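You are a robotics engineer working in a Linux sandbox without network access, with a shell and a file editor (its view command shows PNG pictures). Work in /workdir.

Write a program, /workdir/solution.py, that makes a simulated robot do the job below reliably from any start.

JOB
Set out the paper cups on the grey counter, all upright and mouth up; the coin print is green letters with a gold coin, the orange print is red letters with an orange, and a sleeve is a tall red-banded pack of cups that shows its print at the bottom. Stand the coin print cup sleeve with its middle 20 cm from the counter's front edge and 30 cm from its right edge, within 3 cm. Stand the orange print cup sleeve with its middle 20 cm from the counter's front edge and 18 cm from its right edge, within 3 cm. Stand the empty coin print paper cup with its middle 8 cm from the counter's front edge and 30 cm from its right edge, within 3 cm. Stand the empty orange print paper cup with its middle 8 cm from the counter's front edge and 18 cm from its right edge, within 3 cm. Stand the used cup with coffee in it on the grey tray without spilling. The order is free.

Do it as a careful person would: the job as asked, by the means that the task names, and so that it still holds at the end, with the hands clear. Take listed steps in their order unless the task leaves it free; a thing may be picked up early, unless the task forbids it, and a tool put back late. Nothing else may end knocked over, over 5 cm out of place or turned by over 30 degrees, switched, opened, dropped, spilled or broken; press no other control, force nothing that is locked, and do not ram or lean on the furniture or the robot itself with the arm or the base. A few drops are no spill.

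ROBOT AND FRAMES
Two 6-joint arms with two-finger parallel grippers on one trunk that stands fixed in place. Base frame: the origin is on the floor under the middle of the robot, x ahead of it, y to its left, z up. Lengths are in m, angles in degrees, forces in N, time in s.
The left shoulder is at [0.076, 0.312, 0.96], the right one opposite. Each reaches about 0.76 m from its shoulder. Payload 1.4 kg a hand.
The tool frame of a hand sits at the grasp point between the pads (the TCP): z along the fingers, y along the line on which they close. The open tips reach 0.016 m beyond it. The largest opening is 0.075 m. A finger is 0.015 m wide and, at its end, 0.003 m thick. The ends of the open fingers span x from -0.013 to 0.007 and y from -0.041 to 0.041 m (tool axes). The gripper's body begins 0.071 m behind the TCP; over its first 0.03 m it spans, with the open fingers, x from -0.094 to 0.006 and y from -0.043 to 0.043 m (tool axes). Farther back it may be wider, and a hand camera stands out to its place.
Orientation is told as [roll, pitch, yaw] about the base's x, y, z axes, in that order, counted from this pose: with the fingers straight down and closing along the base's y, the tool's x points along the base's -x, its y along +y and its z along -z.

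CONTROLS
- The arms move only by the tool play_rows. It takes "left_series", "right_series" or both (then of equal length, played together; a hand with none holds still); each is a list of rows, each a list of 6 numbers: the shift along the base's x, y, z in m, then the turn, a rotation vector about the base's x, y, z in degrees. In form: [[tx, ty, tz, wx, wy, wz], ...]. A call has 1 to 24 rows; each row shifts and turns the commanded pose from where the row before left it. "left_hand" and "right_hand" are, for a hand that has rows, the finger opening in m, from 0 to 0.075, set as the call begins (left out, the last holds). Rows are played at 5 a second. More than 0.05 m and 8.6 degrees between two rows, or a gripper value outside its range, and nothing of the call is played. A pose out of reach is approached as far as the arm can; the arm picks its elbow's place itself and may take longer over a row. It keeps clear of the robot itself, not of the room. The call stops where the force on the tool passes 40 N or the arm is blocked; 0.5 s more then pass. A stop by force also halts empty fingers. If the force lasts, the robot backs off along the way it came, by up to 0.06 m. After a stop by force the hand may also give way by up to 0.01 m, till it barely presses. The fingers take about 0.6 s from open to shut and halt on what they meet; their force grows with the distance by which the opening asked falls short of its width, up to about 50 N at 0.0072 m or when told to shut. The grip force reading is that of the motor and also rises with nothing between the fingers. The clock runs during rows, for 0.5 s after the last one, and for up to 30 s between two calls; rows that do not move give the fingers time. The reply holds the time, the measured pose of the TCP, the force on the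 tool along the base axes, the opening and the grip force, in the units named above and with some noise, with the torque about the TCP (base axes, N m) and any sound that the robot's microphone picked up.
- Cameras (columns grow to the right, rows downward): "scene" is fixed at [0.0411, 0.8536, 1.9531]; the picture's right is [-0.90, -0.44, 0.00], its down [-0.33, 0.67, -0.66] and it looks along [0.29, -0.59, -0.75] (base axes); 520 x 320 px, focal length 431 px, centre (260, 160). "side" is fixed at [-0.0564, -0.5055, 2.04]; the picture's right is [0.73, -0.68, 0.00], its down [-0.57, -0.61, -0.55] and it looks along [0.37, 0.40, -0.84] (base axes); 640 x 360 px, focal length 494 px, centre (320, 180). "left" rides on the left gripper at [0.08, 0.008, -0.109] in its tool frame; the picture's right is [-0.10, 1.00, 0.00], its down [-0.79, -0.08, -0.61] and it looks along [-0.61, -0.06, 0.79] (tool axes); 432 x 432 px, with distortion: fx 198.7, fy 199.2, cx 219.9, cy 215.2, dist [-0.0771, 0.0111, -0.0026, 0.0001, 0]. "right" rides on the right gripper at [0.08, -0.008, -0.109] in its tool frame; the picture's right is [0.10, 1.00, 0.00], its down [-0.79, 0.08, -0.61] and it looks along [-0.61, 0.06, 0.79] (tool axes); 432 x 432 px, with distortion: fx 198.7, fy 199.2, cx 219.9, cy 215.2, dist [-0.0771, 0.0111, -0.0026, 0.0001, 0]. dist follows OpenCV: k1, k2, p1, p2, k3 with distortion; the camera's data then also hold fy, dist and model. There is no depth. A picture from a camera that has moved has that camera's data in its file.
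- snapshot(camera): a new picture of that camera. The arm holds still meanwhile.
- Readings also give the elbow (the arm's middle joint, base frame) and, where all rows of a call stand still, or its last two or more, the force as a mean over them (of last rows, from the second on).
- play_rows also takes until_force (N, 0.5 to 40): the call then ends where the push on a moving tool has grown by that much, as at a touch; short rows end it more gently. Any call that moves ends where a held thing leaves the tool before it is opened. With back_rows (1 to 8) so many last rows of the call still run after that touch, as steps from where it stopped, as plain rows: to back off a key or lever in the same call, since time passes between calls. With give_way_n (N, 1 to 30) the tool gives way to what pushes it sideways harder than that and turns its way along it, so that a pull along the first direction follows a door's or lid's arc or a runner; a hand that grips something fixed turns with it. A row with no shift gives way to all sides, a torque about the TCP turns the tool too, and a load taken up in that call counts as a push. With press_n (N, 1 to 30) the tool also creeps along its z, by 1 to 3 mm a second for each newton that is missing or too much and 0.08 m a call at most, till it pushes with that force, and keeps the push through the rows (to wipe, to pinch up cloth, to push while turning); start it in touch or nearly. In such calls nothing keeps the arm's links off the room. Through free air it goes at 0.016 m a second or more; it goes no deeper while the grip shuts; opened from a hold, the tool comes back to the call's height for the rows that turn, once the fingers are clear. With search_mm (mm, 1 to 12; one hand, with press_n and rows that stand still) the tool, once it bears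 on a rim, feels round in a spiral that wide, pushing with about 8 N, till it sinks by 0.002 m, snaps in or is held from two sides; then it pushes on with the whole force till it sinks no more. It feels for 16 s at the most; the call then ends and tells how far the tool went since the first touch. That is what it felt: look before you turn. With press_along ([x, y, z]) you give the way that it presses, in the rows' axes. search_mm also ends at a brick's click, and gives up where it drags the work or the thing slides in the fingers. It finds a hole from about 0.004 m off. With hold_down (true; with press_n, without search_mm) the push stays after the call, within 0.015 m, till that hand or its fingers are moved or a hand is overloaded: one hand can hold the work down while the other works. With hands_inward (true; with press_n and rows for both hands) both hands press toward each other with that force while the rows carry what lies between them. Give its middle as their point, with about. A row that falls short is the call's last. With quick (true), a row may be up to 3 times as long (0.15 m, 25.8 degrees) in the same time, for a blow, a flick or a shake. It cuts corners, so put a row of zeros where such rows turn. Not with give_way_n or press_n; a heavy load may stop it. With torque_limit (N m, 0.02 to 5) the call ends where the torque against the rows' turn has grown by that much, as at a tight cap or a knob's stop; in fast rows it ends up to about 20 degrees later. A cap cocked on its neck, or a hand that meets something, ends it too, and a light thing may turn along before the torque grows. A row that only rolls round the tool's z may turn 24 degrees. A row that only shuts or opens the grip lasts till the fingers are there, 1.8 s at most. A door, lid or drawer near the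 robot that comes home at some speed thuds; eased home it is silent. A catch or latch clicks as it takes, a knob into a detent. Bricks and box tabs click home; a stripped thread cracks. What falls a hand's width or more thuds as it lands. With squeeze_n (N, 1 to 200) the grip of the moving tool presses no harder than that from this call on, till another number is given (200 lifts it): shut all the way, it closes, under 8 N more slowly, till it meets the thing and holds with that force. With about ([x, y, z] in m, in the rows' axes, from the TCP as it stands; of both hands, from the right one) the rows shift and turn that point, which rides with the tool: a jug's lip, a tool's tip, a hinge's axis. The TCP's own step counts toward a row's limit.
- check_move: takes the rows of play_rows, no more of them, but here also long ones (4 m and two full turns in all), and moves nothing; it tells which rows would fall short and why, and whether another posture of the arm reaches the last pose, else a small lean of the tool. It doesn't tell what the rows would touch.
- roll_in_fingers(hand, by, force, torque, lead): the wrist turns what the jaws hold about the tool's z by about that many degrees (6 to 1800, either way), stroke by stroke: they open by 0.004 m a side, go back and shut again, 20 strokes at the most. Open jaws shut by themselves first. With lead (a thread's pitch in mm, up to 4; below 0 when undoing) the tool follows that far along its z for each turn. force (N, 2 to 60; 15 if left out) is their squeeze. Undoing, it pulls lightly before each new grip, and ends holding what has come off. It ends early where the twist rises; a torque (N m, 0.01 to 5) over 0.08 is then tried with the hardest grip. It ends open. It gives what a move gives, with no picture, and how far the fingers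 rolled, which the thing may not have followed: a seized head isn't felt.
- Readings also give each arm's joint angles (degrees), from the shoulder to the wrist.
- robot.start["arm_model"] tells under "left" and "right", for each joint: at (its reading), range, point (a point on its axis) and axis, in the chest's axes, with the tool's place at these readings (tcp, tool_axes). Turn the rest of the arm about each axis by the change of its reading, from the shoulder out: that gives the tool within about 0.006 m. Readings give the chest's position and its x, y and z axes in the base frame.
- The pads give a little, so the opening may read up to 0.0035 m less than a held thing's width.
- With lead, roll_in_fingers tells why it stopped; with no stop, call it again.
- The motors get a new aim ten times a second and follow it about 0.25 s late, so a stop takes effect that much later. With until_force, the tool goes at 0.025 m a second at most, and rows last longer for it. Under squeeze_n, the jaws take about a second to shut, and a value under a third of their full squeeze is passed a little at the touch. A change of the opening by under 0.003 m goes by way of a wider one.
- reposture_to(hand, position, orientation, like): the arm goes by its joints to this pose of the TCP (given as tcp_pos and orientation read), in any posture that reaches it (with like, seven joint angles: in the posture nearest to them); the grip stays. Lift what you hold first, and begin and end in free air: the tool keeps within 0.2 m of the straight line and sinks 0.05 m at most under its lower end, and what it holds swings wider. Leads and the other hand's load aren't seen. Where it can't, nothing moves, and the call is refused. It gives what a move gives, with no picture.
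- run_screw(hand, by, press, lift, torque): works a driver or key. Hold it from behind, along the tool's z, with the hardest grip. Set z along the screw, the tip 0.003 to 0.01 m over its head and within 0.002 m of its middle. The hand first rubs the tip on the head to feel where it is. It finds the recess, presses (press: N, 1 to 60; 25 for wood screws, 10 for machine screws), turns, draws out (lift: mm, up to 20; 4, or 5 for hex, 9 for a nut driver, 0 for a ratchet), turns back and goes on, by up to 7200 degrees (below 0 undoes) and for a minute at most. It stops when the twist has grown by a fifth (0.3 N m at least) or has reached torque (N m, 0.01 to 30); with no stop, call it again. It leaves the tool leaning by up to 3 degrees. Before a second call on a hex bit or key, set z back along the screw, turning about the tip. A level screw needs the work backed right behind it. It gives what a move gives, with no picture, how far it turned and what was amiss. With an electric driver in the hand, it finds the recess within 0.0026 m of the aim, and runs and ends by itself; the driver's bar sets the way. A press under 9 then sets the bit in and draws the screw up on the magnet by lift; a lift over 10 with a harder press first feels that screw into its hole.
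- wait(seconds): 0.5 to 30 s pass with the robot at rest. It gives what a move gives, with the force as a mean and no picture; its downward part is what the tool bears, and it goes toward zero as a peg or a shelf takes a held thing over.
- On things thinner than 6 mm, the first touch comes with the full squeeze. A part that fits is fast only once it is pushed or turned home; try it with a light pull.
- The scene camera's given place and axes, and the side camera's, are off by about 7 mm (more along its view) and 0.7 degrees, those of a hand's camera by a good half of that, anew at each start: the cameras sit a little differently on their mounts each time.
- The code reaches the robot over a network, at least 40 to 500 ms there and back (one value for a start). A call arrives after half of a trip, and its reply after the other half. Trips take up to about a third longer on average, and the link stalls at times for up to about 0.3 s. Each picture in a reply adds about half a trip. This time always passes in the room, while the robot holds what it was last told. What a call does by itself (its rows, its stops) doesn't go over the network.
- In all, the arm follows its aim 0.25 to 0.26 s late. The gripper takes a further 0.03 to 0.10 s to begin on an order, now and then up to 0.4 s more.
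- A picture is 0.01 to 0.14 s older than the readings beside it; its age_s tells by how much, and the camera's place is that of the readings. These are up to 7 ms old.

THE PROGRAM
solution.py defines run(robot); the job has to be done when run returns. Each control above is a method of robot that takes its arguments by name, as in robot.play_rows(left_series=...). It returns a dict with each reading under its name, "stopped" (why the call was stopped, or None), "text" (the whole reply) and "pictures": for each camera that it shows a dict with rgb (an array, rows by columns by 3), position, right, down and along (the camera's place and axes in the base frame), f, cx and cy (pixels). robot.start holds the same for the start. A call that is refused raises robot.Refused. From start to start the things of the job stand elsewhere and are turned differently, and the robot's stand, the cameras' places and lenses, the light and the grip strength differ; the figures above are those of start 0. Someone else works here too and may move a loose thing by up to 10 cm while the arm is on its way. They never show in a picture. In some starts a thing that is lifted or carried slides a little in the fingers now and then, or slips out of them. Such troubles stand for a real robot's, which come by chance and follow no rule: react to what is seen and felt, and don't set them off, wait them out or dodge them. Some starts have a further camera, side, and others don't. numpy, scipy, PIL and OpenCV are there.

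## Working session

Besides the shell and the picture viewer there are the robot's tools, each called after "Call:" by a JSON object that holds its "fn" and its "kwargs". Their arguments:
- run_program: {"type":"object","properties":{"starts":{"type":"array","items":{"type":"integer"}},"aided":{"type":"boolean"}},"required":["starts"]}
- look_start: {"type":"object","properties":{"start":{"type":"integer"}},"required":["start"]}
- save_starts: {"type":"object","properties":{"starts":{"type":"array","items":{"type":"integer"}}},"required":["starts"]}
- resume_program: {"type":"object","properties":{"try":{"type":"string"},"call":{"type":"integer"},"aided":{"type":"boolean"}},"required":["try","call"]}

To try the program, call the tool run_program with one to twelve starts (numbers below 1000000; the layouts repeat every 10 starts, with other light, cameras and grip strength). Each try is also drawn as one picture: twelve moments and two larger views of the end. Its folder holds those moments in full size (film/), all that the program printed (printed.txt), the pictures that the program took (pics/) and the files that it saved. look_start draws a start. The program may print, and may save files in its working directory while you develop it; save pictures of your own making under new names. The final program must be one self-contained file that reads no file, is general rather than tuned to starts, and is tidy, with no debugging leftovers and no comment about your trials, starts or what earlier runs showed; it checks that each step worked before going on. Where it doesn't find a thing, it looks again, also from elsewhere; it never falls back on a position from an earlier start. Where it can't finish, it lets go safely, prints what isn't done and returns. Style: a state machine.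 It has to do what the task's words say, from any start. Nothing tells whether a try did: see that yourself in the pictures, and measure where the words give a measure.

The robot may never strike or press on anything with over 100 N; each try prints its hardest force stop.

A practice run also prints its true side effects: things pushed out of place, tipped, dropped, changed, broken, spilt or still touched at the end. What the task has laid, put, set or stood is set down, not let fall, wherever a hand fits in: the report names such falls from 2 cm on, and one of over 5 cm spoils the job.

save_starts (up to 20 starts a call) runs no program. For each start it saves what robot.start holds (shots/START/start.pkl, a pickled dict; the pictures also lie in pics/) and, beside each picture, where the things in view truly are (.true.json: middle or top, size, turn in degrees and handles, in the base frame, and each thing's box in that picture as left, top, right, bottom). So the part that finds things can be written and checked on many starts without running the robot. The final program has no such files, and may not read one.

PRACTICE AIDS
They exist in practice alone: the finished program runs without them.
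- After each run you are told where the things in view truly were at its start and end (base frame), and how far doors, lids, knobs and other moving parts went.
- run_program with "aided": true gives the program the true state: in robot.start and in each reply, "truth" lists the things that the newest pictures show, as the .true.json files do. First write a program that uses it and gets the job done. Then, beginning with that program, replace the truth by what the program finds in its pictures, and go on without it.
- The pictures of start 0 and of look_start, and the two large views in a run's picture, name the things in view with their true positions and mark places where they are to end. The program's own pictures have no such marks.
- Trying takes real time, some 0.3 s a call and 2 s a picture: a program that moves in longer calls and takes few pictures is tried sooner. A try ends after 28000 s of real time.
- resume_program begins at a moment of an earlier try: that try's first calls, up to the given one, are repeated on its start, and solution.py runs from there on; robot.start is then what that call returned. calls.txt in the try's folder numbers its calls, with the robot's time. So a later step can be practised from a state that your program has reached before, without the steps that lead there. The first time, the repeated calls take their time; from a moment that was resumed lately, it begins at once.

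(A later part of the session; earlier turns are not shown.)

View /tmp/m_scene0.png

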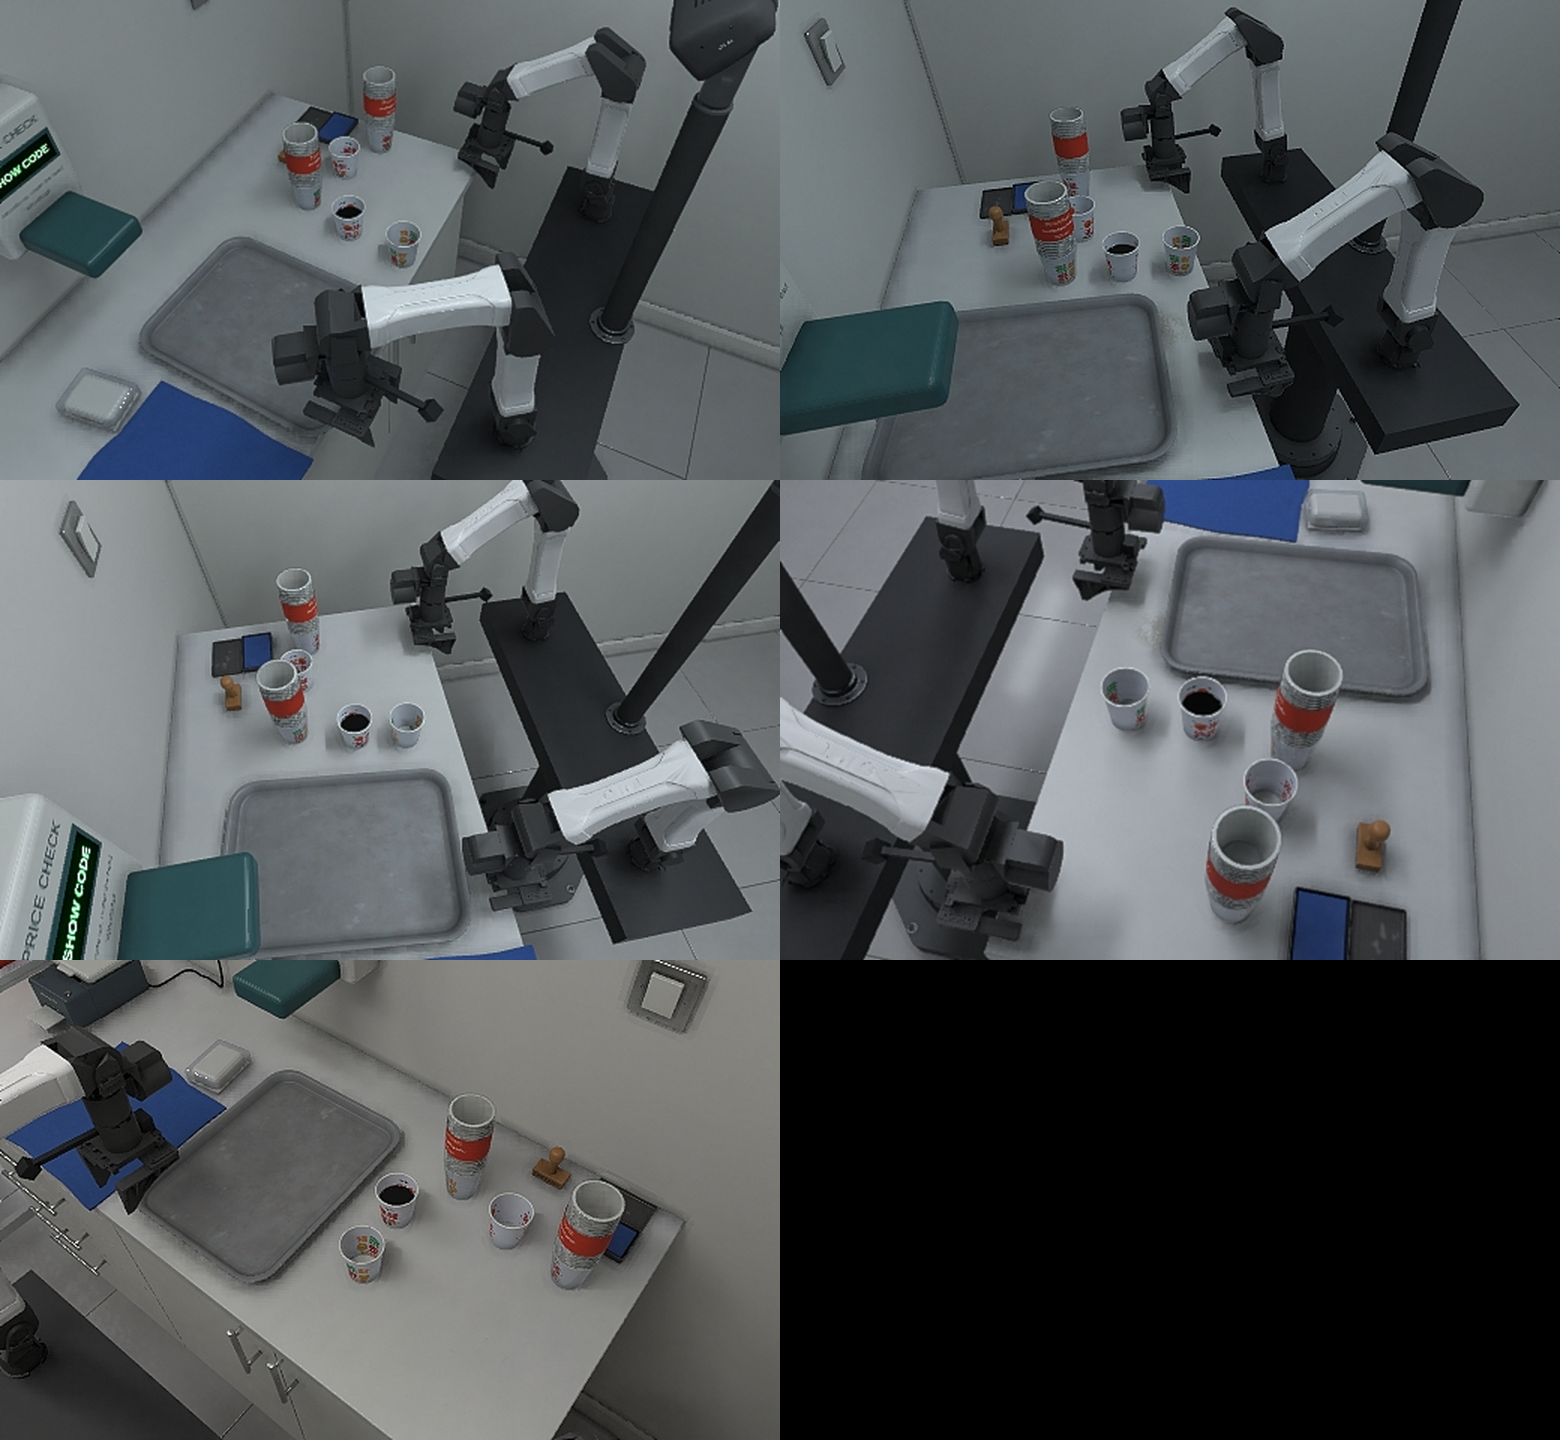

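View /tmp/m_scene1.png

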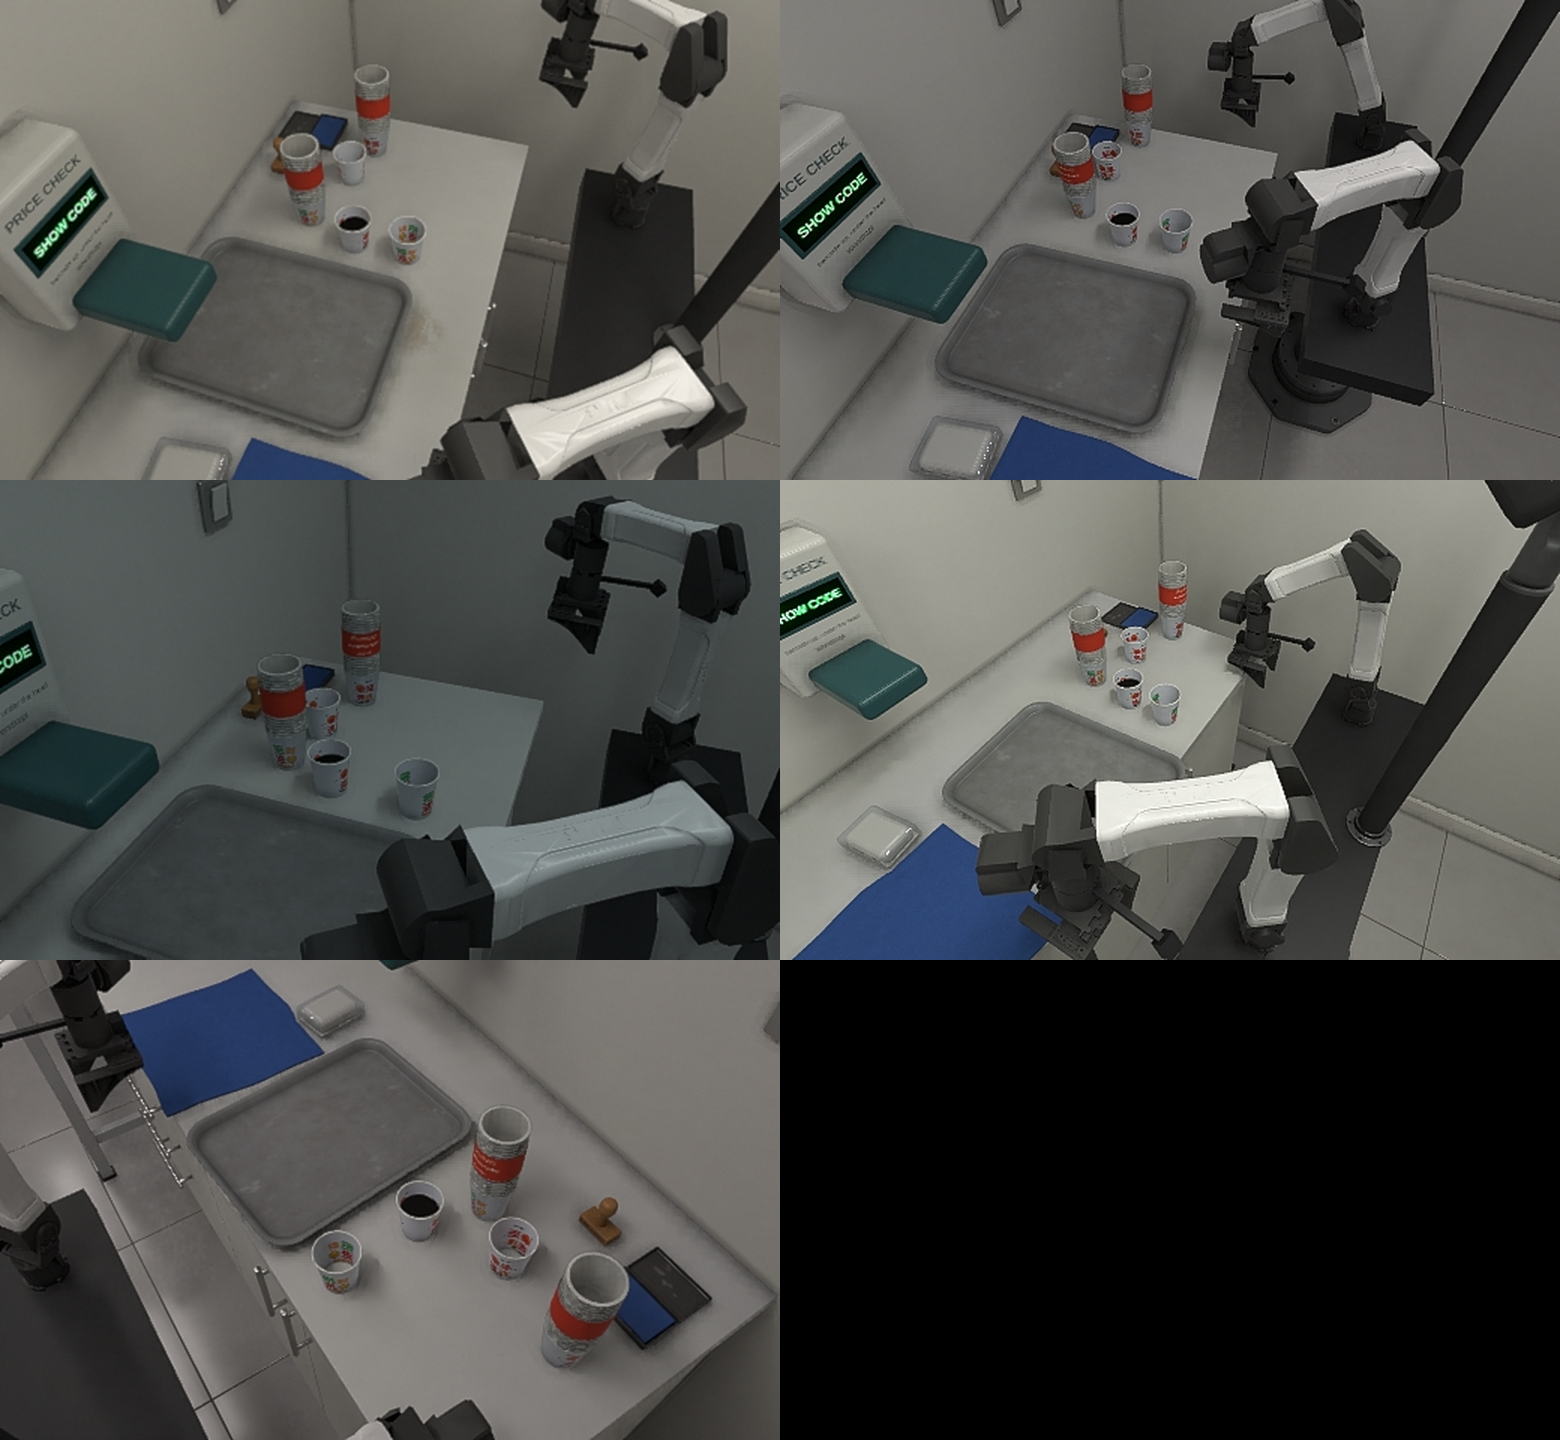

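View /tmp/m_side0.png

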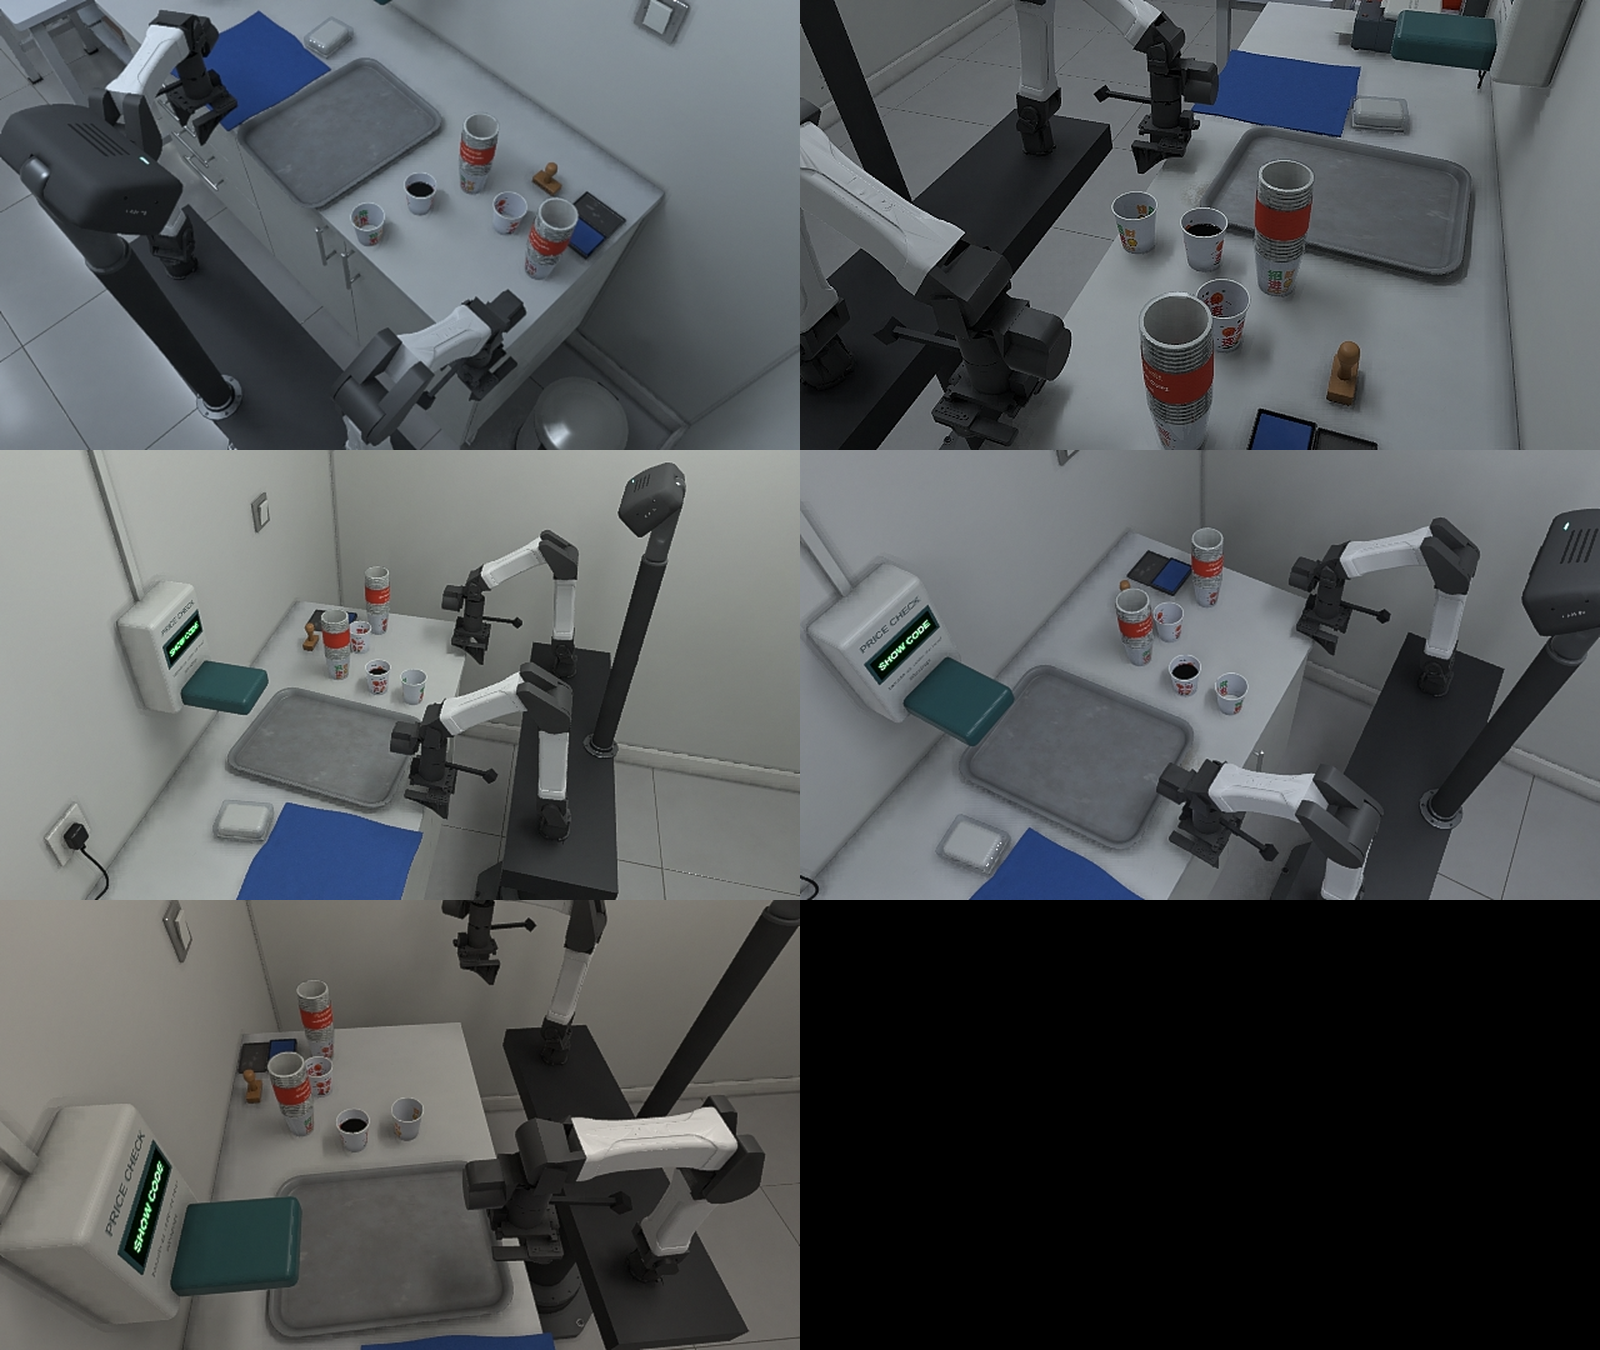

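```bash
cd /workdir; python3 -c "
import pickle,numpy as np
np.set_printoptions(precision=3,suppress=True)
for s in range(20):
  d=pickle.load(open(f'shots/{s}/start.pkl','rb'))
  print(s,d['left_tcp_pos'],d['right_tcp_pos'],d['chest position'],list(d['pictures']))
  p=d['pictures']['scene']; print('    ',p['position'],p['along'],p['f'], d['pictures']['left']['f'], d['pictures']['left']['dist'])
from PIL import Image
im=Image.new('RGB',(432*4,432*2))
for i,s in enumerate((0,3,4,6)):
  for j,c in enumerate(('left','right')):
    im.paste(Image.open(f'shots/{s}/pics/000_{c}.png'),(i*432,j*432))
im.save('/tmp/h.png')
"
```

```text
0 [0.241, 0.4666, 1.035] [0.3032, -0.301, 0.8849] [0.0002, 0.0001, 0.9599] ['scene', 'right', 'left', 'side']
     [0.041 0.854 1.953] [ 0.294 -0.594 -0.749] 430.7 198.7 [-0.077  0.011 -0.003  0.     0.   ]
1 [0.3069, 0.3001, 0.8844] [0.3089, -0.2997, 0.8846] [0.0, -0.0001, 0.9598] ['scene', 'right', 'left', 'side']
     [0.579 0.754 1.571] [-0.167 -0.749 -0.641] 331.6 198.7 [-0.077  0.011 -0.003  0.     0.   ]
2 [0.3061, 0.2999, 0.8849] [0.3063, -0.3, 0.8843] [-0.0, 0.0, 0.9601] ['scene', 'right', 'left', 'side']
     [0.592 0.5   1.761] [-0.106 -0.541 -0.835] 314.5 198.7 [-0.077  0.011 -0.003  0.     0.   ]
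3 [0.3065, 0.2998, 0.8855] [0.3066, -0.2998, 0.8844] [-0.0, 0.0, 0.96] ['scene', 'right', 'left', 'side']
     [ 0.624 -0.541  1.742] [-0.112  0.555 -0.825] 439.6 198.7 [-0.077  0.011 -0.003  0.     0.   ]
4 [0.3085, 0.3005, 1.033] [0.2363, -0.463, 1.0346] [0.0, 0.0001, 0.9599] ['scene', 'right', 'left', 'side']
     [ 0.084 -0.409  1.836] [ 0.46   0.362 -0.811] 439.6 198.7 [-0.077  0.011 -0.003  0.     0.   ]
5 [0.2364, 0.4628, 1.0343] [0.2358, -0.4588, 1.0352] [-0.0001, 0.0001, 0.9599] ['scene', 'right', 'left', 'side']
     [0.292 0.652 1.804] [ 0.197 -0.616 -0.763] 375.8 198.7 [-0.077  0.011 -0.003  0.     0.   ]
6 [0.2372, 0.4635, 1.0345] [0.398, -0.3009, 0.8836] [0.0, 0.0, 0.96] ['scene', 'right', 'left', 'side']
     [0.299 0.896 1.693] [ 0.191 -0.621 -0.76 ] 309.0 198.7 [-0.077  0.011 -0.003  0.     0.   ]
7 [0.2406, 0.463, 1.0336] [0.2348, -0.4604, 1.0344] [-0.0002, 0.0001, 0.9601] ['scene', 'right', 'left', 'side']
     [0.22  0.756 1.627] [ 0.27  -0.783 -0.561] 439.6 198.7 [-0.077  0.011 -0.003  0.     0.   ]
8 [0.2361, 0.4595, 1.0345] [0.3072, -0.3005, 0.8848] [-0.0001, -0.0001, 0.9602] ['scene', 'right', 'left', 'side']
     [0.047 0.611 1.666] [ 0.357 -0.58  -0.732] 292.7 198.7 [-0.077  0.011 -0.003  0.     0.   ]
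9 [0.237, 0.4634, 1.0345] [0.3054, -0.303, 0.8842] [-0.0, -0.0001, 0.9599] ['scene', 'right', 'left', 'side']
     [ 0.228 -0.435  1.763] [ 0.32   0.488 -0.812] 439.6 198.7 [-0.077  0.011 -0.003  0.     0.   ]
10 [0.2407, 0.4669, 1.0354] [0.3032, -0.3009, 0.8846] [-0.0001, 0.0001, 0.9602] ['scene', 'right', 'left', 'side']
     [0.432 0.658 1.746] [-0.014 -0.585 -0.811] 307.2 198.7 [-0.077  0.011 -0.003  0.     0.   ]
11 [0.3068, 0.3, 0.8852] [0.309, -0.3006, 0.8849] [0.0001, -0.0, 0.96] ['scene', 'right', 'left', 'side']
     [0.391 0.665 1.673] [ 0.091 -0.666 -0.74 ] 314.7 198.7 [-0.077  0.011 -0.003  0.     0.   ]
12 [0.3056, 0.2998, 0.8847] [0.3061, -0.3002, 0.8846] [0.0, 0.0002, 0.9601] ['scene', 'right', 'left', 'side']
     [0.352 0.478 1.76 ] [ 0.146 -0.518 -0.843] 295.8 198.7 [-0.077  0.011 -0.003  0.     0.   ]
13 [0.3062, 0.3006, 0.8856] [0.3066, -0.3006, 0.8844] [0.0001, 0.0001, 0.96] ['scene', 'right', 'left', 'side']
     [0.13  0.53  1.724] [ 0.373 -0.522 -0.767] 338.6 198.7 [-0.077  0.011 -0.003  0.     0.   ]
14 [0.3085, 0.3007, 1.0336] [0.2364, -0.4642, 1.0346] [-0.0001, 0.0001, 0.9602] ['scene', 'right', 'left', 'side']
     [0.734 0.457 1.837] [-0.213 -0.5   -0.84 ] 375.2 198.7 [-0.077  0.011 -0.003  0.     0.   ]
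15 [0.2363, 0.4626, 1.0345] [0.2358, -0.4587, 1.0352] [-0.0, 0.0001, 0.9599] ['scene', 'right', 'left', 'side']
     [0.18  0.974 1.951] [ 0.203 -0.706 -0.678] 439.6 198.7 [-0.077  0.011 -0.003  0.     0.   ]
16 [0.2371, 0.4634, 1.0345] [0.398, -0.297, 0.8834] [0.0002, -0.0, 0.96] ['scene', 'right', 'left', 'side']
     [0.551 0.811 1.809] [-0.045 -0.535 -0.844] 311.1 198.7 [-0.077  0.011 -0.003  0.     0.   ]
17 [0.2393, 0.4652, 1.0343] [0.2353, -0.4598, 1.0346] [0.0001, 0.0002, 0.9601] ['scene', 'right', 'left', 'side']
     [ 0.087 -0.458  1.847] [ 0.389  0.436 -0.811] 439.6 198.7 [-0.077  0.011 -0.003  0.     0.   ]
18 [0.2361, 0.4592, 1.035] [0.3076, -0.3004, 0.8846] [0.0, 0.0001, 0.96] ['scene', 'right', 'left', 'side']
     [ 0.72  -0.535  1.699] [-0.267  0.514 -0.815] 439.6 198.7 [-0.077  0.011 -0.003  0.     0.   ]
19 [0.2372, 0.4632, 1.0345] [0.3039, -0.3002, 0.884] [0.0001, -0.0001, 0.9601] ['scene', 'right', 'left', 'side']
     [0.587 0.841 1.522] [-0.12  -0.821 -0.559] 364.5 198.7 [-0.077  0.011 -0.003  0.     0.   ]
```

View /tmp/h.png

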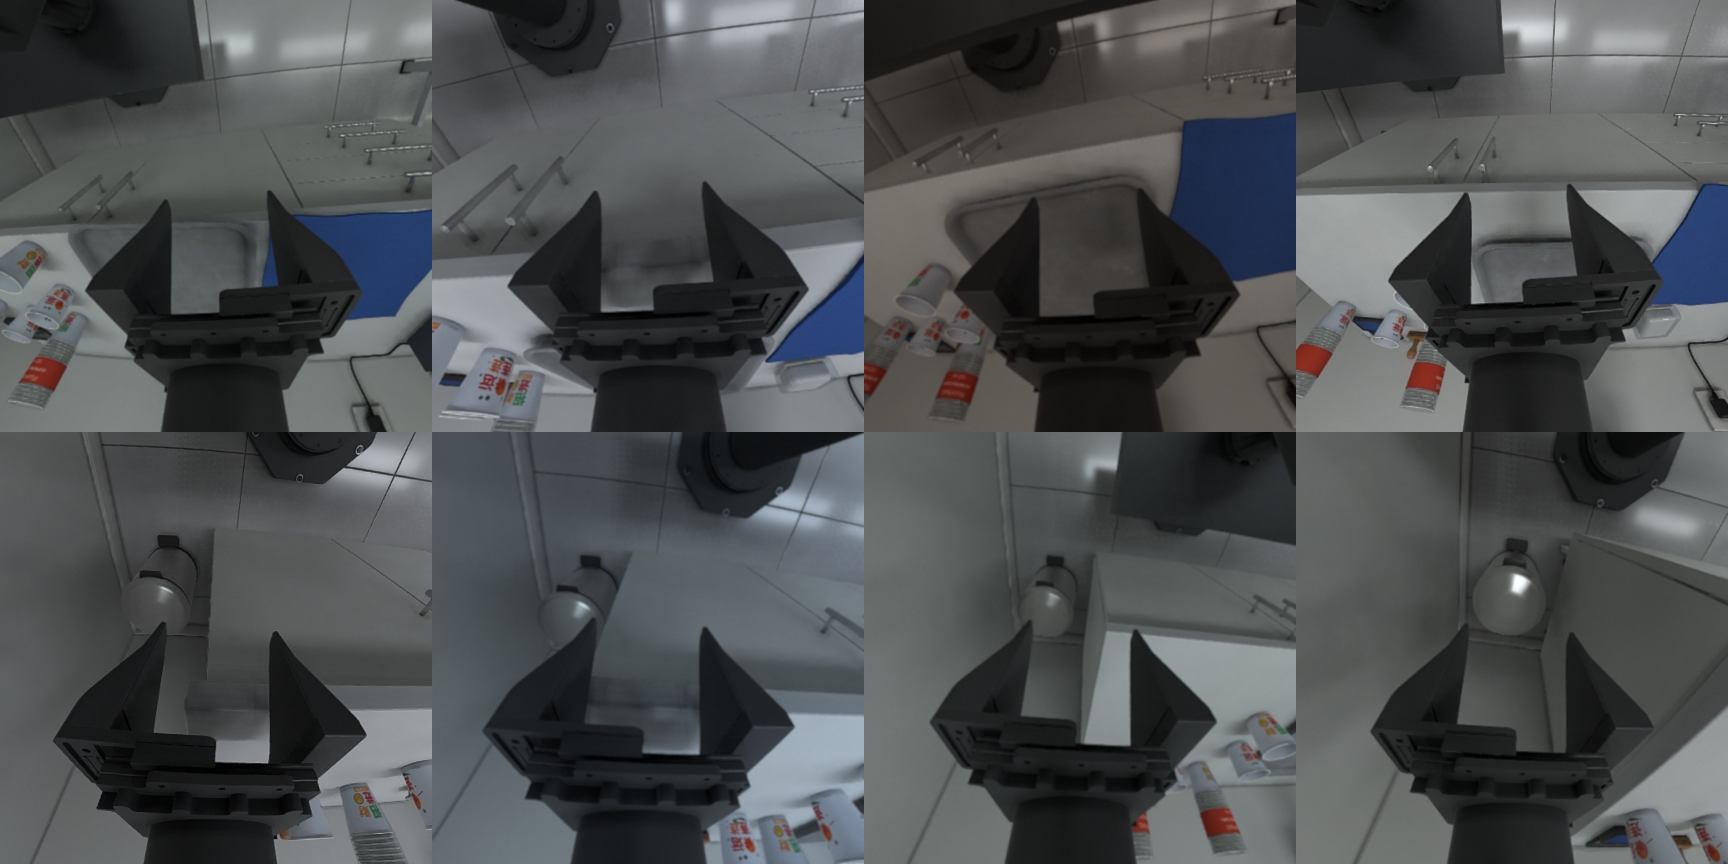

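Call:
{"fn": "look_start", "kwargs": {"start": 6}}

```text
time_s: 0.0
left_tcp_pos: [0.2372, 0.4635, 1.0345]
left_orientation: [0.6, -0.1, 0.1]
left_wrist_force: [0.1, 0.3, 0.2]
left_torque: [0.02, -0.02, 0.01]
left_gripper_width: 0.075
left_grasp_force: 0.0
left_joint angles: [-36.2, 1.3, 0.0, 90.8, 87.5, 90.5, -36.0]
left_elbow: [0.0814, 0.3135, 1.2215]
right_tcp_pos: [0.398, -0.3009, 0.8836]
right_orientation: [0.3, -0.2, 0.0]
right_wrist_force: [0.3, 0.3, 1.2]
right_torque: [0.01, -0.03, 0.01]
right_gripper_width: 0.0748
right_grasp_force: 0.1
right_joint angles: [-0.3, 26.8, 0.0, 93.4, 59.6, 89.7, -0.2]
right_elbow: [0.1983, -0.3027, 1.1936]
chest position: [0.0, 0.0, 0.96]
chest axes: [[1.0, 0.0, 0.0], [0.0, 1.0, 0.0], [0.0, 0.0, 1.0]]
pictures: runs/002_start6/pics/000_scene.png, runs/002_start6/pics/000_right.png, runs/002_start6/pics/000_left.png, runs/002_start6/pics/000_side.png
```

Call:
{"fn": "look_start", "kwargs": {"start": 4}}

```text
time_s: 0.0
left_tcp_pos: [0.3085, 0.3005, 1.033]
left_orientation: [0.5, -0.9, -0.5]
left_wrist_force: [0.2, 0.4, 0.4]
left_torque: [0.03, -0.03, -0.01]
left_gripper_width: 0.0752
left_grasp_force: 0.1
left_joint angles: [0.3, 4.8, 0.0, 87.3, 87.0, 90.5, -0.2]
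left_elbow: [0.1012, 0.2989, 1.2239]
right_tcp_pos: [0.2363, -0.463, 1.0346]
right_orientation: [-0.5, 0.1, -0.3]
right_wrist_force: [0.7, -0.3, 0.1]
right_torque: [-0.02, 0.02, -0.03]
right_gripper_width: 0.0751
right_grasp_force: 0.1
right_joint angles: [-36.2, 1.3, 0.0, 90.8, 87.7, 90.5, -35.9]
right_elbow: [0.0819, -0.3139, 1.2221]
chest position: [0.0, 0.0001, 0.9599]
chest axes: [[1.0, 0.0, 0.0], [0.0, 1.0, 0.0], [0.0, 0.0, 1.0]]
pictures: runs/003_start4/pics/000_scene.png, runs/003_start4/pics/000_right.png, runs/003_start4/pics/000_left.png, runs/003_start4/pics/000_side.png
```

```bash
cd /workdir; python3 -c "
from PIL import Image
im=Image.new('RGB',(1280,1440))
im.paste(Image.open('runs/002_start6/pics/000_side.png').resize((1280,720),Image.LANCZOS),(0,0))
im.paste(Image.open('runs/003_start4/pics/000_scene.png').resize((1170,720),Image.LANCZOS),(0,720))
im.save('/tmp/h.png')
"; ls -R runs
```

```text
runs:
002_start6
003_start4

runs/002_start6:
pics

runs/002_start6/pics:
000_left.json
000_left.png
000_right.json
000_right.png
000_scene.json
000_scene.png
000_side.json
000_side.png

runs/003_start4:
pics

runs/003_start4/pics:
000_left.json
000_left.png
000_right.json
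000_right.png
000_scene.json
000_scene.png
000_side.json
000_side.png
```

View /tmp/h.png

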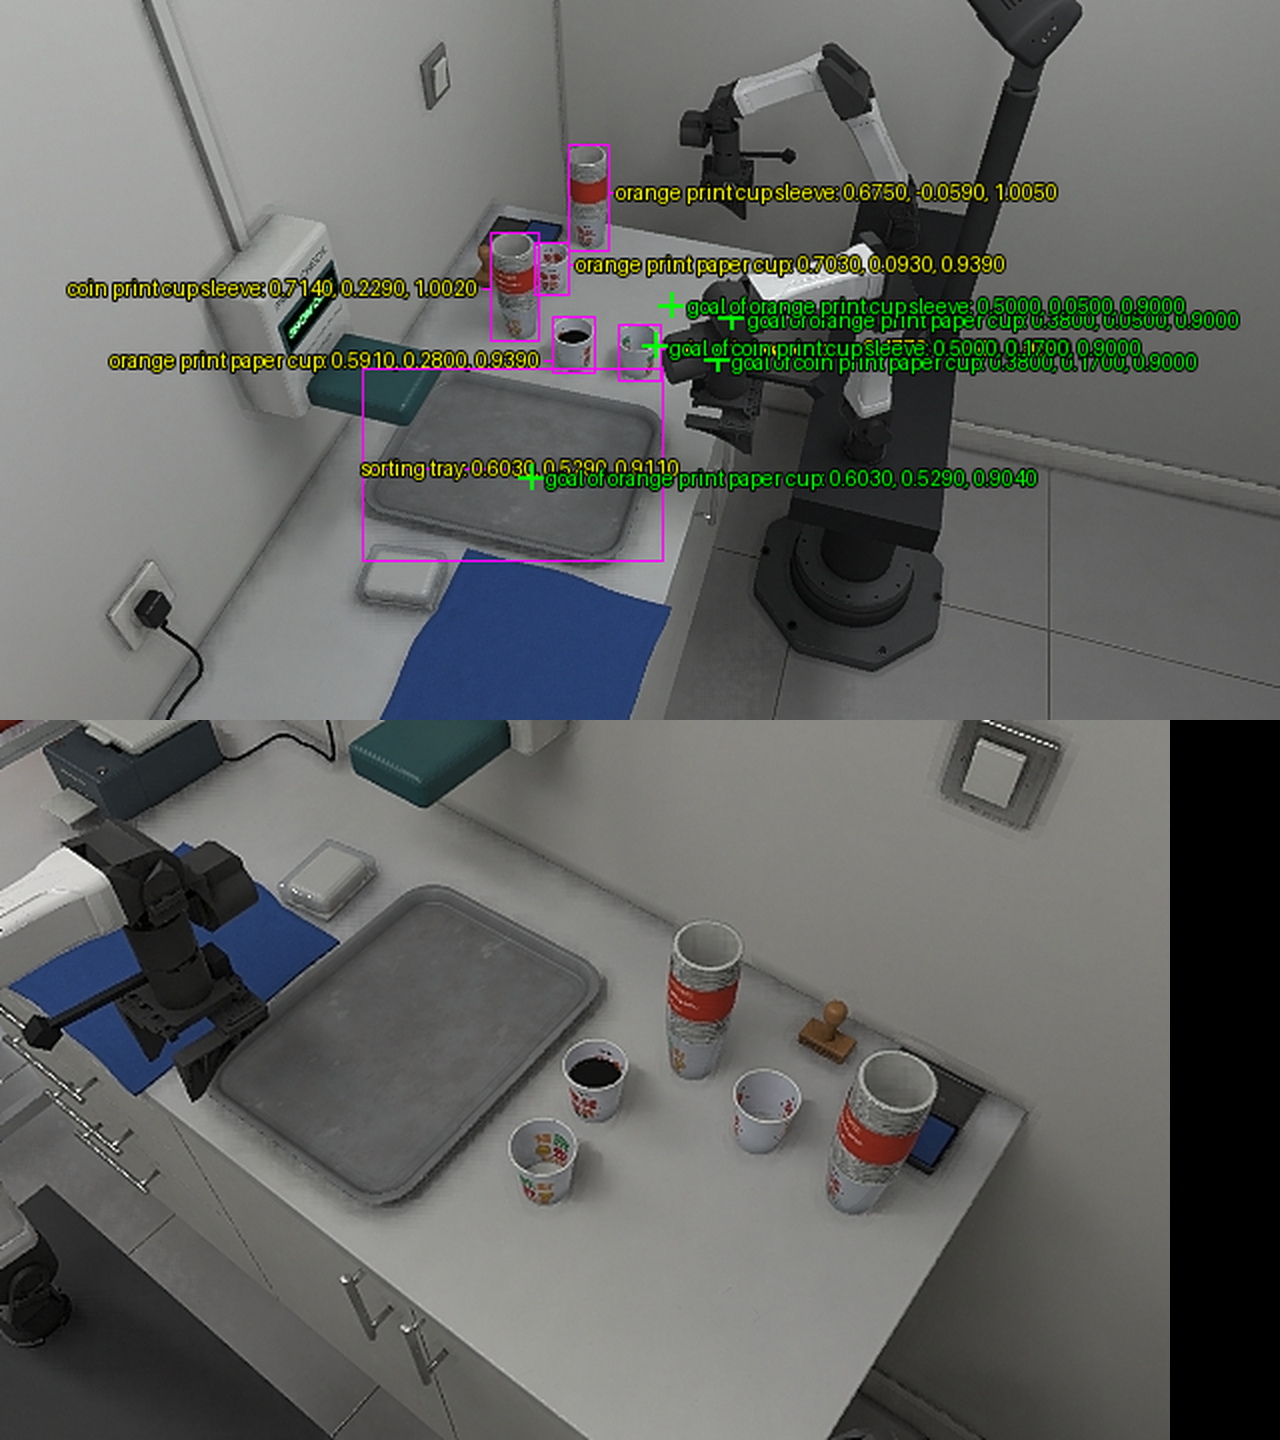

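```bash
mkdir -p /workdir/dev && cd /workdir/dev && cat > base.py <<'EOF'
import numpy as np, cv2, pickle, time
from scipy.spatial.transform import Rotation as Rot
np.set_printoptions(precision=4, suppress=True, linewidth=160)
DOWN = np.diag([-1.0, 1.0, -1.0])

def rpy_to_R(o):
    return Rot.from_euler('xyz', o, degrees=True).as_matrix() @ DOWN

def aim(yaw, dip, roll=0.0):
    """fingers pointing to heading yaw, dip degrees below level; camera underneath"""
    return (Rot.from_euler('z', yaw, degrees=True) * Rot.from_euler('y', dip - 90, degrees=True)).as_matrix() @ DOWN @ Rot.from_euler('z', roll, degrees=True).as_matrix()

class Bot:
    def __init__(s, robot):
        s.r = robot; s.last = robot.start
        s.cmd = {h: s.pose(h) for h in ('left', 'right')}
        s.log = []
    def pose(s, h):
        return np.array(s.last[h + '_tcp_pos']), rpy_to_R(s.last[h + '_orientation'])
    def move(s, h, p=None, R=None, step=0.03, turn=6, grip=None, hold=0, **kw):
        p0, R0 = s.cmd[h]
        p = p0 if p is None else np.array(p, float); R = R0 if R is None else R
        w = Rot.from_matrix(R @ R0.T).as_rotvec(degrees=True)
        n = max(1, int(np.ceil(max(np.linalg.norm(p - p0) / step, np.linalg.norm(w) / turn))))
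        rows = [list((p - p0) / n) + list(w / n)] * n + [[0.] * 6] * hold
        while rows:
            a = {h + '_series': [[float(x) for x in r] for r in rows[:24]]}
            if grip is not None: a[h + '_hand'] = grip
            rows = rows[24:]
            s.last = s.r.play_rows(**a, **kw)
            if s.last['stopped']:
                print('STOP', s.last['stopped']); s.cmd[h] = s.pose(h); break
        else:
            s.cmd[h] = (p, R)
        q, Q = s.pose(h)
        print(h, 't=%.1f' % s.last['time_s'], 'cmd', p, 'err mm', (q - p) * 1000, 'deg', Rot.from_matrix(Q @ R.T).as_rotvec(degrees=True).round(1), 'w', s.last[h + '_gripper_width'], s.last[h + '_grasp_force'], 'F', s.last[h + '_wrist_force'], list(s.last.get('pictures', {})))
        return s.last
    def settle(s, h, p, R, n=2, **kw):
        s.move(h, p, R, **kw)
        for i in range(n):
            q, Q = s.pose(h); c, C = s.cmd[h]
            s.move(h, c + (p - q), R @ Q.T @ C)
    def snap(s, cam, tag=''):
        r = s.r.snapshot(camera=cam)
        s.log.append((tag, cam, r, {k: v for k, v in s.last.items() if k != 'pictures'}))
        return r
    def save(s):
        pickle.dump(s.log, open('log.pkl', 'wb'))
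EOF
cat > e1.py <<'EOF'
def run(robot):
    b = Bot(robot)
    print([m for m in dir(robot) if not m.startswith('_')])
    print(robot.start.get('truth'))
    r = b.move('right', [0.26, -0.3, 1.05])
    print(r['text'])
    b.move('right', hold=2)
    b.move('right', [0.33, -0.12, 1.2], aim(60, 0))
    b.move('left', [0.3, 0.3, 1.15])
    b.move('left', [0.36, 0.12, 1.33], aim(-90, 0))
    r = b.snap('left'); print(r.keys(), r['text'])
    b.snap('scene'); b.snap('side'); b.snap('right')
    b.move('right', [0.40, -0.1, 1.2], aim(0, 0))
    b.move('left', [0.33, 0.08, 1.2], aim(-90, 35))
    b.snap('left')
    b.move('right', grip=0.0, hold=4)
    b.snap('left'); b.snap('right'); b.snap('scene'); b.snap('side')
    b.move('right', grip=0.075, hold=4)
    b.move('right', [0.40, -0.1, 1.2], aim(0, 0, 90))
    b.snap('left')
    b.move('right', [0.40, -0.1, 1.2], aim(0, 0, 0))
    b.move('right', [0.40, -0.1, 1.2], aim(0, 0, -90))
    b.snap('left')
    b.save()
EOF
cat base.py e1.py > ../solution.py
```

```text
(no output)
```

Call:
{"fn": "run_program", "kwargs": {"starts": [5], "aided": true}}

```text
start 5: the program ran to its end; ended at 19 s after 23 calls; force stops 0; side effects: none; picture: runs/004_start5/film.png
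truly, at the start (base frame, m): orange print paper cup middle [0.596, -0.02, 0.939], turned -90.0 degrees; tray top [0.656, 0.21, 0.904], turned 0.0 degrees; orange print paper cup middle [0.669, -0.197, 0.939], turned 119.0 degrees; service counter top [0.43, 0.34, 0.9], turned -90.0 degrees; coin print paper cup middle [0.486, -0.024, 0.939], turned -165.0 degrees; coin print cup sleeve middle [0.709, -0.06, 1.002], turned 17.0 degrees; orange print cup sleeve middle [0.65, -0.303, 1.005], turned 1.0 degrees; microfibre cloth middle [0.46, 0.569, 0.903], its own corners [[0.295, 0.739, 0.903], [0.293, 0.415, 0.904], [0.616, 0.407, 0.903], [0.618, 0.729, 0.905]], 100% lying open
truly, at the end (base frame, m): orange print paper cup middle [0.596, -0.02, 0.939], turned -90.0 degrees; tray top [0.656, 0.21, 0.904], turned 0.0 degrees; orange print paper cup middle [0.669, -0.197, 0.939], turned 119.0 degrees; service counter top [0.43, 0.34, 0.9], turned -90.0 degrees; coin print paper cup middle [0.486, -0.024, 0.939], turned -165.0 degrees; coin print cup sleeve middle [0.709, -0.06, 1.002], turned 17.0 degrees; orange print cup sleeve middle [0.65, -0.303, 1.005], turned 1.0 degrees; microfibre cloth middle [0.46, 0.569, 0.903], its own corners [[0.295, 0.739, 0.903], [0.293, 0.415, 0.904], [0.616, 0.407, 0.903], [0.618, 0.729, 0.905]], 100% lying open; left stock cupboard door middle [0.344, 0.264, 0.51], turned to 0.0 degrees (shut 0.0, open 108.0)
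truly, parts that move: left stock cupboard door turns from 0 (shut) to 108 (open) degrees: 0 at the start, 0 to 0 on the way, 0 at the end
904], [0.616, 0.407, 0.903], [0.618, 0.729, 0.905]], 'lies_open': 1.0}]
right t=0.8 cmd [ 0.26 -0.3   1.05] err mm [ -24.1 -158.7  -14.8] deg [0. 0. 0.] w 0.0748 0.1 F [0.9, 1.1, -0.1] []
time_s: 0.8
left_tcp_pos: [0.2364, 0.4628, 1.0343]
left_orientation: [0.4, 0.2, 0.4]
left_wrist_force: [0.3, -0.3, 0.2]
left_torque: [-0.02, -0.01, 0.0]
left_gripper_width: 0.075
left_grasp_force: 0.1
left_joint angles: [-36.2, 1.4, 0.0, 90.8, 87.7, 90.5, -35.8]
left_elbow: [0.0775, 0.3155, 1.2224]
right_tcp_pos: [0.2359, -0.4587, 1.0352]
right_orientation: [0.2, 0.3, -0.3]
right_wrist_force: [0.9, 1.1, -0.1]
right_torque: [0.04, -0.02, -0.01]
right_gripper_width: 0.0748
right_grasp_force: 0.1
right_joint angles: [-35.9, 1.3, 0.0, 90.7, 88.3, 90.0, -35.6]
right_elbow: [0.0814, -0.3142, 1.2243]
right hand out of reach, approached as far as the arm can: row 1 (row 1: joint 4 at its end (1 is at the shoulder); short by 0.028 m and 0.0 degrees)
right joints allow a turn about the tool's z of: [0.0, 0.0]
chest position: [-0.0001, 0.0001, 0.9599]
chest axes: [[1.0, 0.0, 0.0], [0.0, 1.0, 0.0], [0.0, 0.0, 1.0]]
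right t=1.9 cmd [ 0.26 -0.3   1.05] err mm [ -24.1 -158.7  -14.8] deg [0. 0. 0.] w 0.0748 0.1 F [-0.4, 0.1, 0.3] []
right t=2.7 cmd [ 0.33 -0.12  1.2 ] err mm [ -91.2 -334.8 -164.3] deg [-45.6  79.4 -45.9] w 0.0748 0.1 F [3.1, -1.7, 1.4] []
left t=3.5 cmd [0.3  0.3  1.15] err mm [ -62.7  161.  -115.6] deg [-0.   0.1 -0.1] w 0.075 0.1 F [-0.4, 0.7, -1.1] []
left t=4.3 cmd [0.36 0.12 1.33] err mm [-121.4  339.1 -295.1] deg [69.1 68.9 69.5] w 0.075 0.1 F [0.8, 0.6, 0.3] []
dict_keys(['stopped', 'text', 'taken', 'truth', 'pictures']) taken
right t=7.2 cmd [ 0.4 -0.1  1.2] err mm [ -94.6 -332.1 -163. ] deg [ 45.7  78.9 -45.3] w 0.0748 0.0 F [-3.8, 0.7, -1.7] []
left t=9.1 cmd [0.33 0.08 1.2 ] err mm [-120.4  334.8 -293.6] deg [67.9 16.5 96. ] w 0.075 0.0 F [-0.4, -0.7, 3.1] []
right t=11.2 cmd [ 0.4 -0.1  1.2] err mm [ -93.8 -332.7 -162.9] deg [ 46.   78.7 -45.5] w 0.0 35.6 F [-0.7, 0.1, -1.1] []
right t=13.6 cmd [ 0.4 -0.1  1.2] err mm [ -93.6 -333.7 -163. ] deg [ 45.9  78.5 -45.8] w 0.075 0.1 F [-2.8, 0.5, -1.5] []
right t=14.3 cmd [ 0.4 -0.1  1.2] err mm [ -92.3 -332.9 -165.1] deg [-23.4  85.   24.2] w 0.075 0.0 F [0.4, 0.7, 0.2] []
right t=18.0 cmd [ 0.4 -0.1  1.2] err mm [ -92.1 -335.2 -166. ] deg [-18.7  28.4 -83.5] w 0.075 0.1 F [-1.5, -2.9, -0.6] []
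right t=18.8 cmd [ 0.4 -0.1  1.2] err mm [ -91.7 -336.2 -165.7] deg [ 51.9 -41.  -82. ] w 0.075 0.0 F [0.8, -0.3, 1.2] []
```

```bash
cd /workdir/dev && cat ../runs/004_start5/calls.txt | head -8; ls ../runs/004_start5 ../runs/004_start5/pics; cat > kin.py <<'EOF'

class Arm:
    """Kinematics of one arm: turret, three pitch joints, wrist yaw and roll."""
    def __init__(s, model, chest):
        keep = [i for i, a in enumerate(model['axis']) if np.linalg.norm(a) > 0.5]
        s.keep = keep
        at = np.radians(np.array(model['at'])[keep]); s.range = np.array(model['range'], float)[keep]
        pts = np.array(model['point'])[keep] + chest; ax = np.array(model['axis'])[keep]
        ax /= np.linalg.norm(ax, axis=1)[:, None]
        s.at, s.pts, s.ax = at, pts, ax
        s.tcp = np.array(model['tcp']) + chest
        s.R = Rot.from_matrix(np.array(model['tool_axes']).T).as_matrix()
    def fk(s, q, all=False):
        R = np.eye(3); t = np.zeros(3); P = []; A = []
        for i in range(6):
            P.append(R @ s.pts[i] + t); A.append(R @ s.ax[i])
            Ri = Rot.from_rotvec(s.ax[i] * (np.radians(q[i]) - s.at[i])).as_matrix()
            t = t + R @ (s.pts[i] - Ri @ s.pts[i]); R = R @ Ri
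        if all: return R @ s.tcp + t, R @ s.R, np.array(P), np.array(A)
        return R @ s.tcp + t, R @ s.R
EOF
cat base.py kin.py > /tmp/t.py; cat >> /tmp/t.py <<'EOF'
for st in (0,5,6):
  d=pickle.load(open(f'/workdir/shots/{st}/start.pkl','rb'))
  for h in ('left','right'):
    a=Arm(d['arm_model'][h],np.array([0,0,0.96]))
    p,R,P,A=a.fk([0,0,90,0,90,0],True)
    if st==0: print(h,p,'\n',R,'\n',P,'\n',A)
    else: print(p,P[3],P[5],R[:,2])
EOF
python3 /tmp/t.py
```

```text
1 0.8 s play_rows
2 1.9 s play_rows
3 2.7 s play_rows
4 3.5 s play_rows
5 4.3 s play_rows
6 4.3 s snapshot
7 4.4 s snapshot
8 4.5 s snapshot
../runs/004_start5:
calls.txt
film
film.png
log.pkl
pics
printed.txt
solution.py

../runs/004_start5/pics:
000_left.json
000_left.png
000_right.json
000_right.png
000_scene.json
000_scene.png
000_side.json
000_side.png
006_left.json
006_left.png
007_scene.json
007_scene.png
008_side.json
008_side.png
009_right.json
009_right.png
012_left.json
012_left.png
015_left.json
015_left.png
016_right.json
016_right.png
017_scene.json
017_scene.png
018_side.json
018_side.png
021_left.json
021_left.png
025_left.json
025_left.png
left [0.5653 0.3    1.24  ] 
 [[-0.0001  0.0001  1.    ]
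 [ 0.0001  1.     -0.0001]
 [-1.      0.0001 -0.0001]] 
 [[0.06   0.3    0.9191]
 [0.08   0.3    0.96  ]
 [0.08   0.3    1.224 ]
 [0.325  0.2999 1.284 ]
 [0.399  0.3    1.3235]
 [0.4344 0.3    1.284 ]] 
 [[ 0.      0.     -1.    ]
 [ 0.0001  1.      0.    ]
 [ 0.0001  1.     -0.    ]
 [ 0.0001  1.     -0.    ]
 [ 0.0002 -0.      1.    ]
 [-1.      0.0001  0.0001]]
right [ 0.5653 -0.3     1.24  ] 
 [[ 0. -0.  1.]
 [-0.  1.  0.]
 [-1. -0.  0.]] 
 [[ 0.06   -0.3     0.9191]
 [ 0.08   -0.3     0.96  ]
 [ 0.08   -0.3     1.224 ]
 [ 0.325  -0.3     1.284 ]
 [ 0.3991 -0.3     1.3236]
 [ 0.4343 -0.3     1.2841]] 
 [[ 0.      0.      1.    ]
 [ 0.0001  1.      0.    ]
 [ 0.0001  1.     -0.    ]
 [ 0.0001  1.      0.    ]
 [ 0.     -0.     -1.    ]
 [ 1.     -0.      0.    ]]
[0.5652 0.3    1.24  ] [0.325  0.2999 1.284 ] [0.4343 0.3    1.284 ] [ 1. -0. -0.]
[ 0.5654 -0.3     1.24  ] [ 0.3251 -0.3     1.284 ] [ 0.4344 -0.3     1.284 ] [ 1. -0.  0.]
[0.5652 0.3    1.24  ] [0.325 0.3   1.284] [0.4343 0.3    1.284 ] [ 1.     -0.0001 -0.0001]
[ 0.5653 -0.3     1.24  ] [ 0.325 -0.3    1.284] [ 0.4343 -0.3     1.284 ] [ 1.     -0.0001  0.    ]
```

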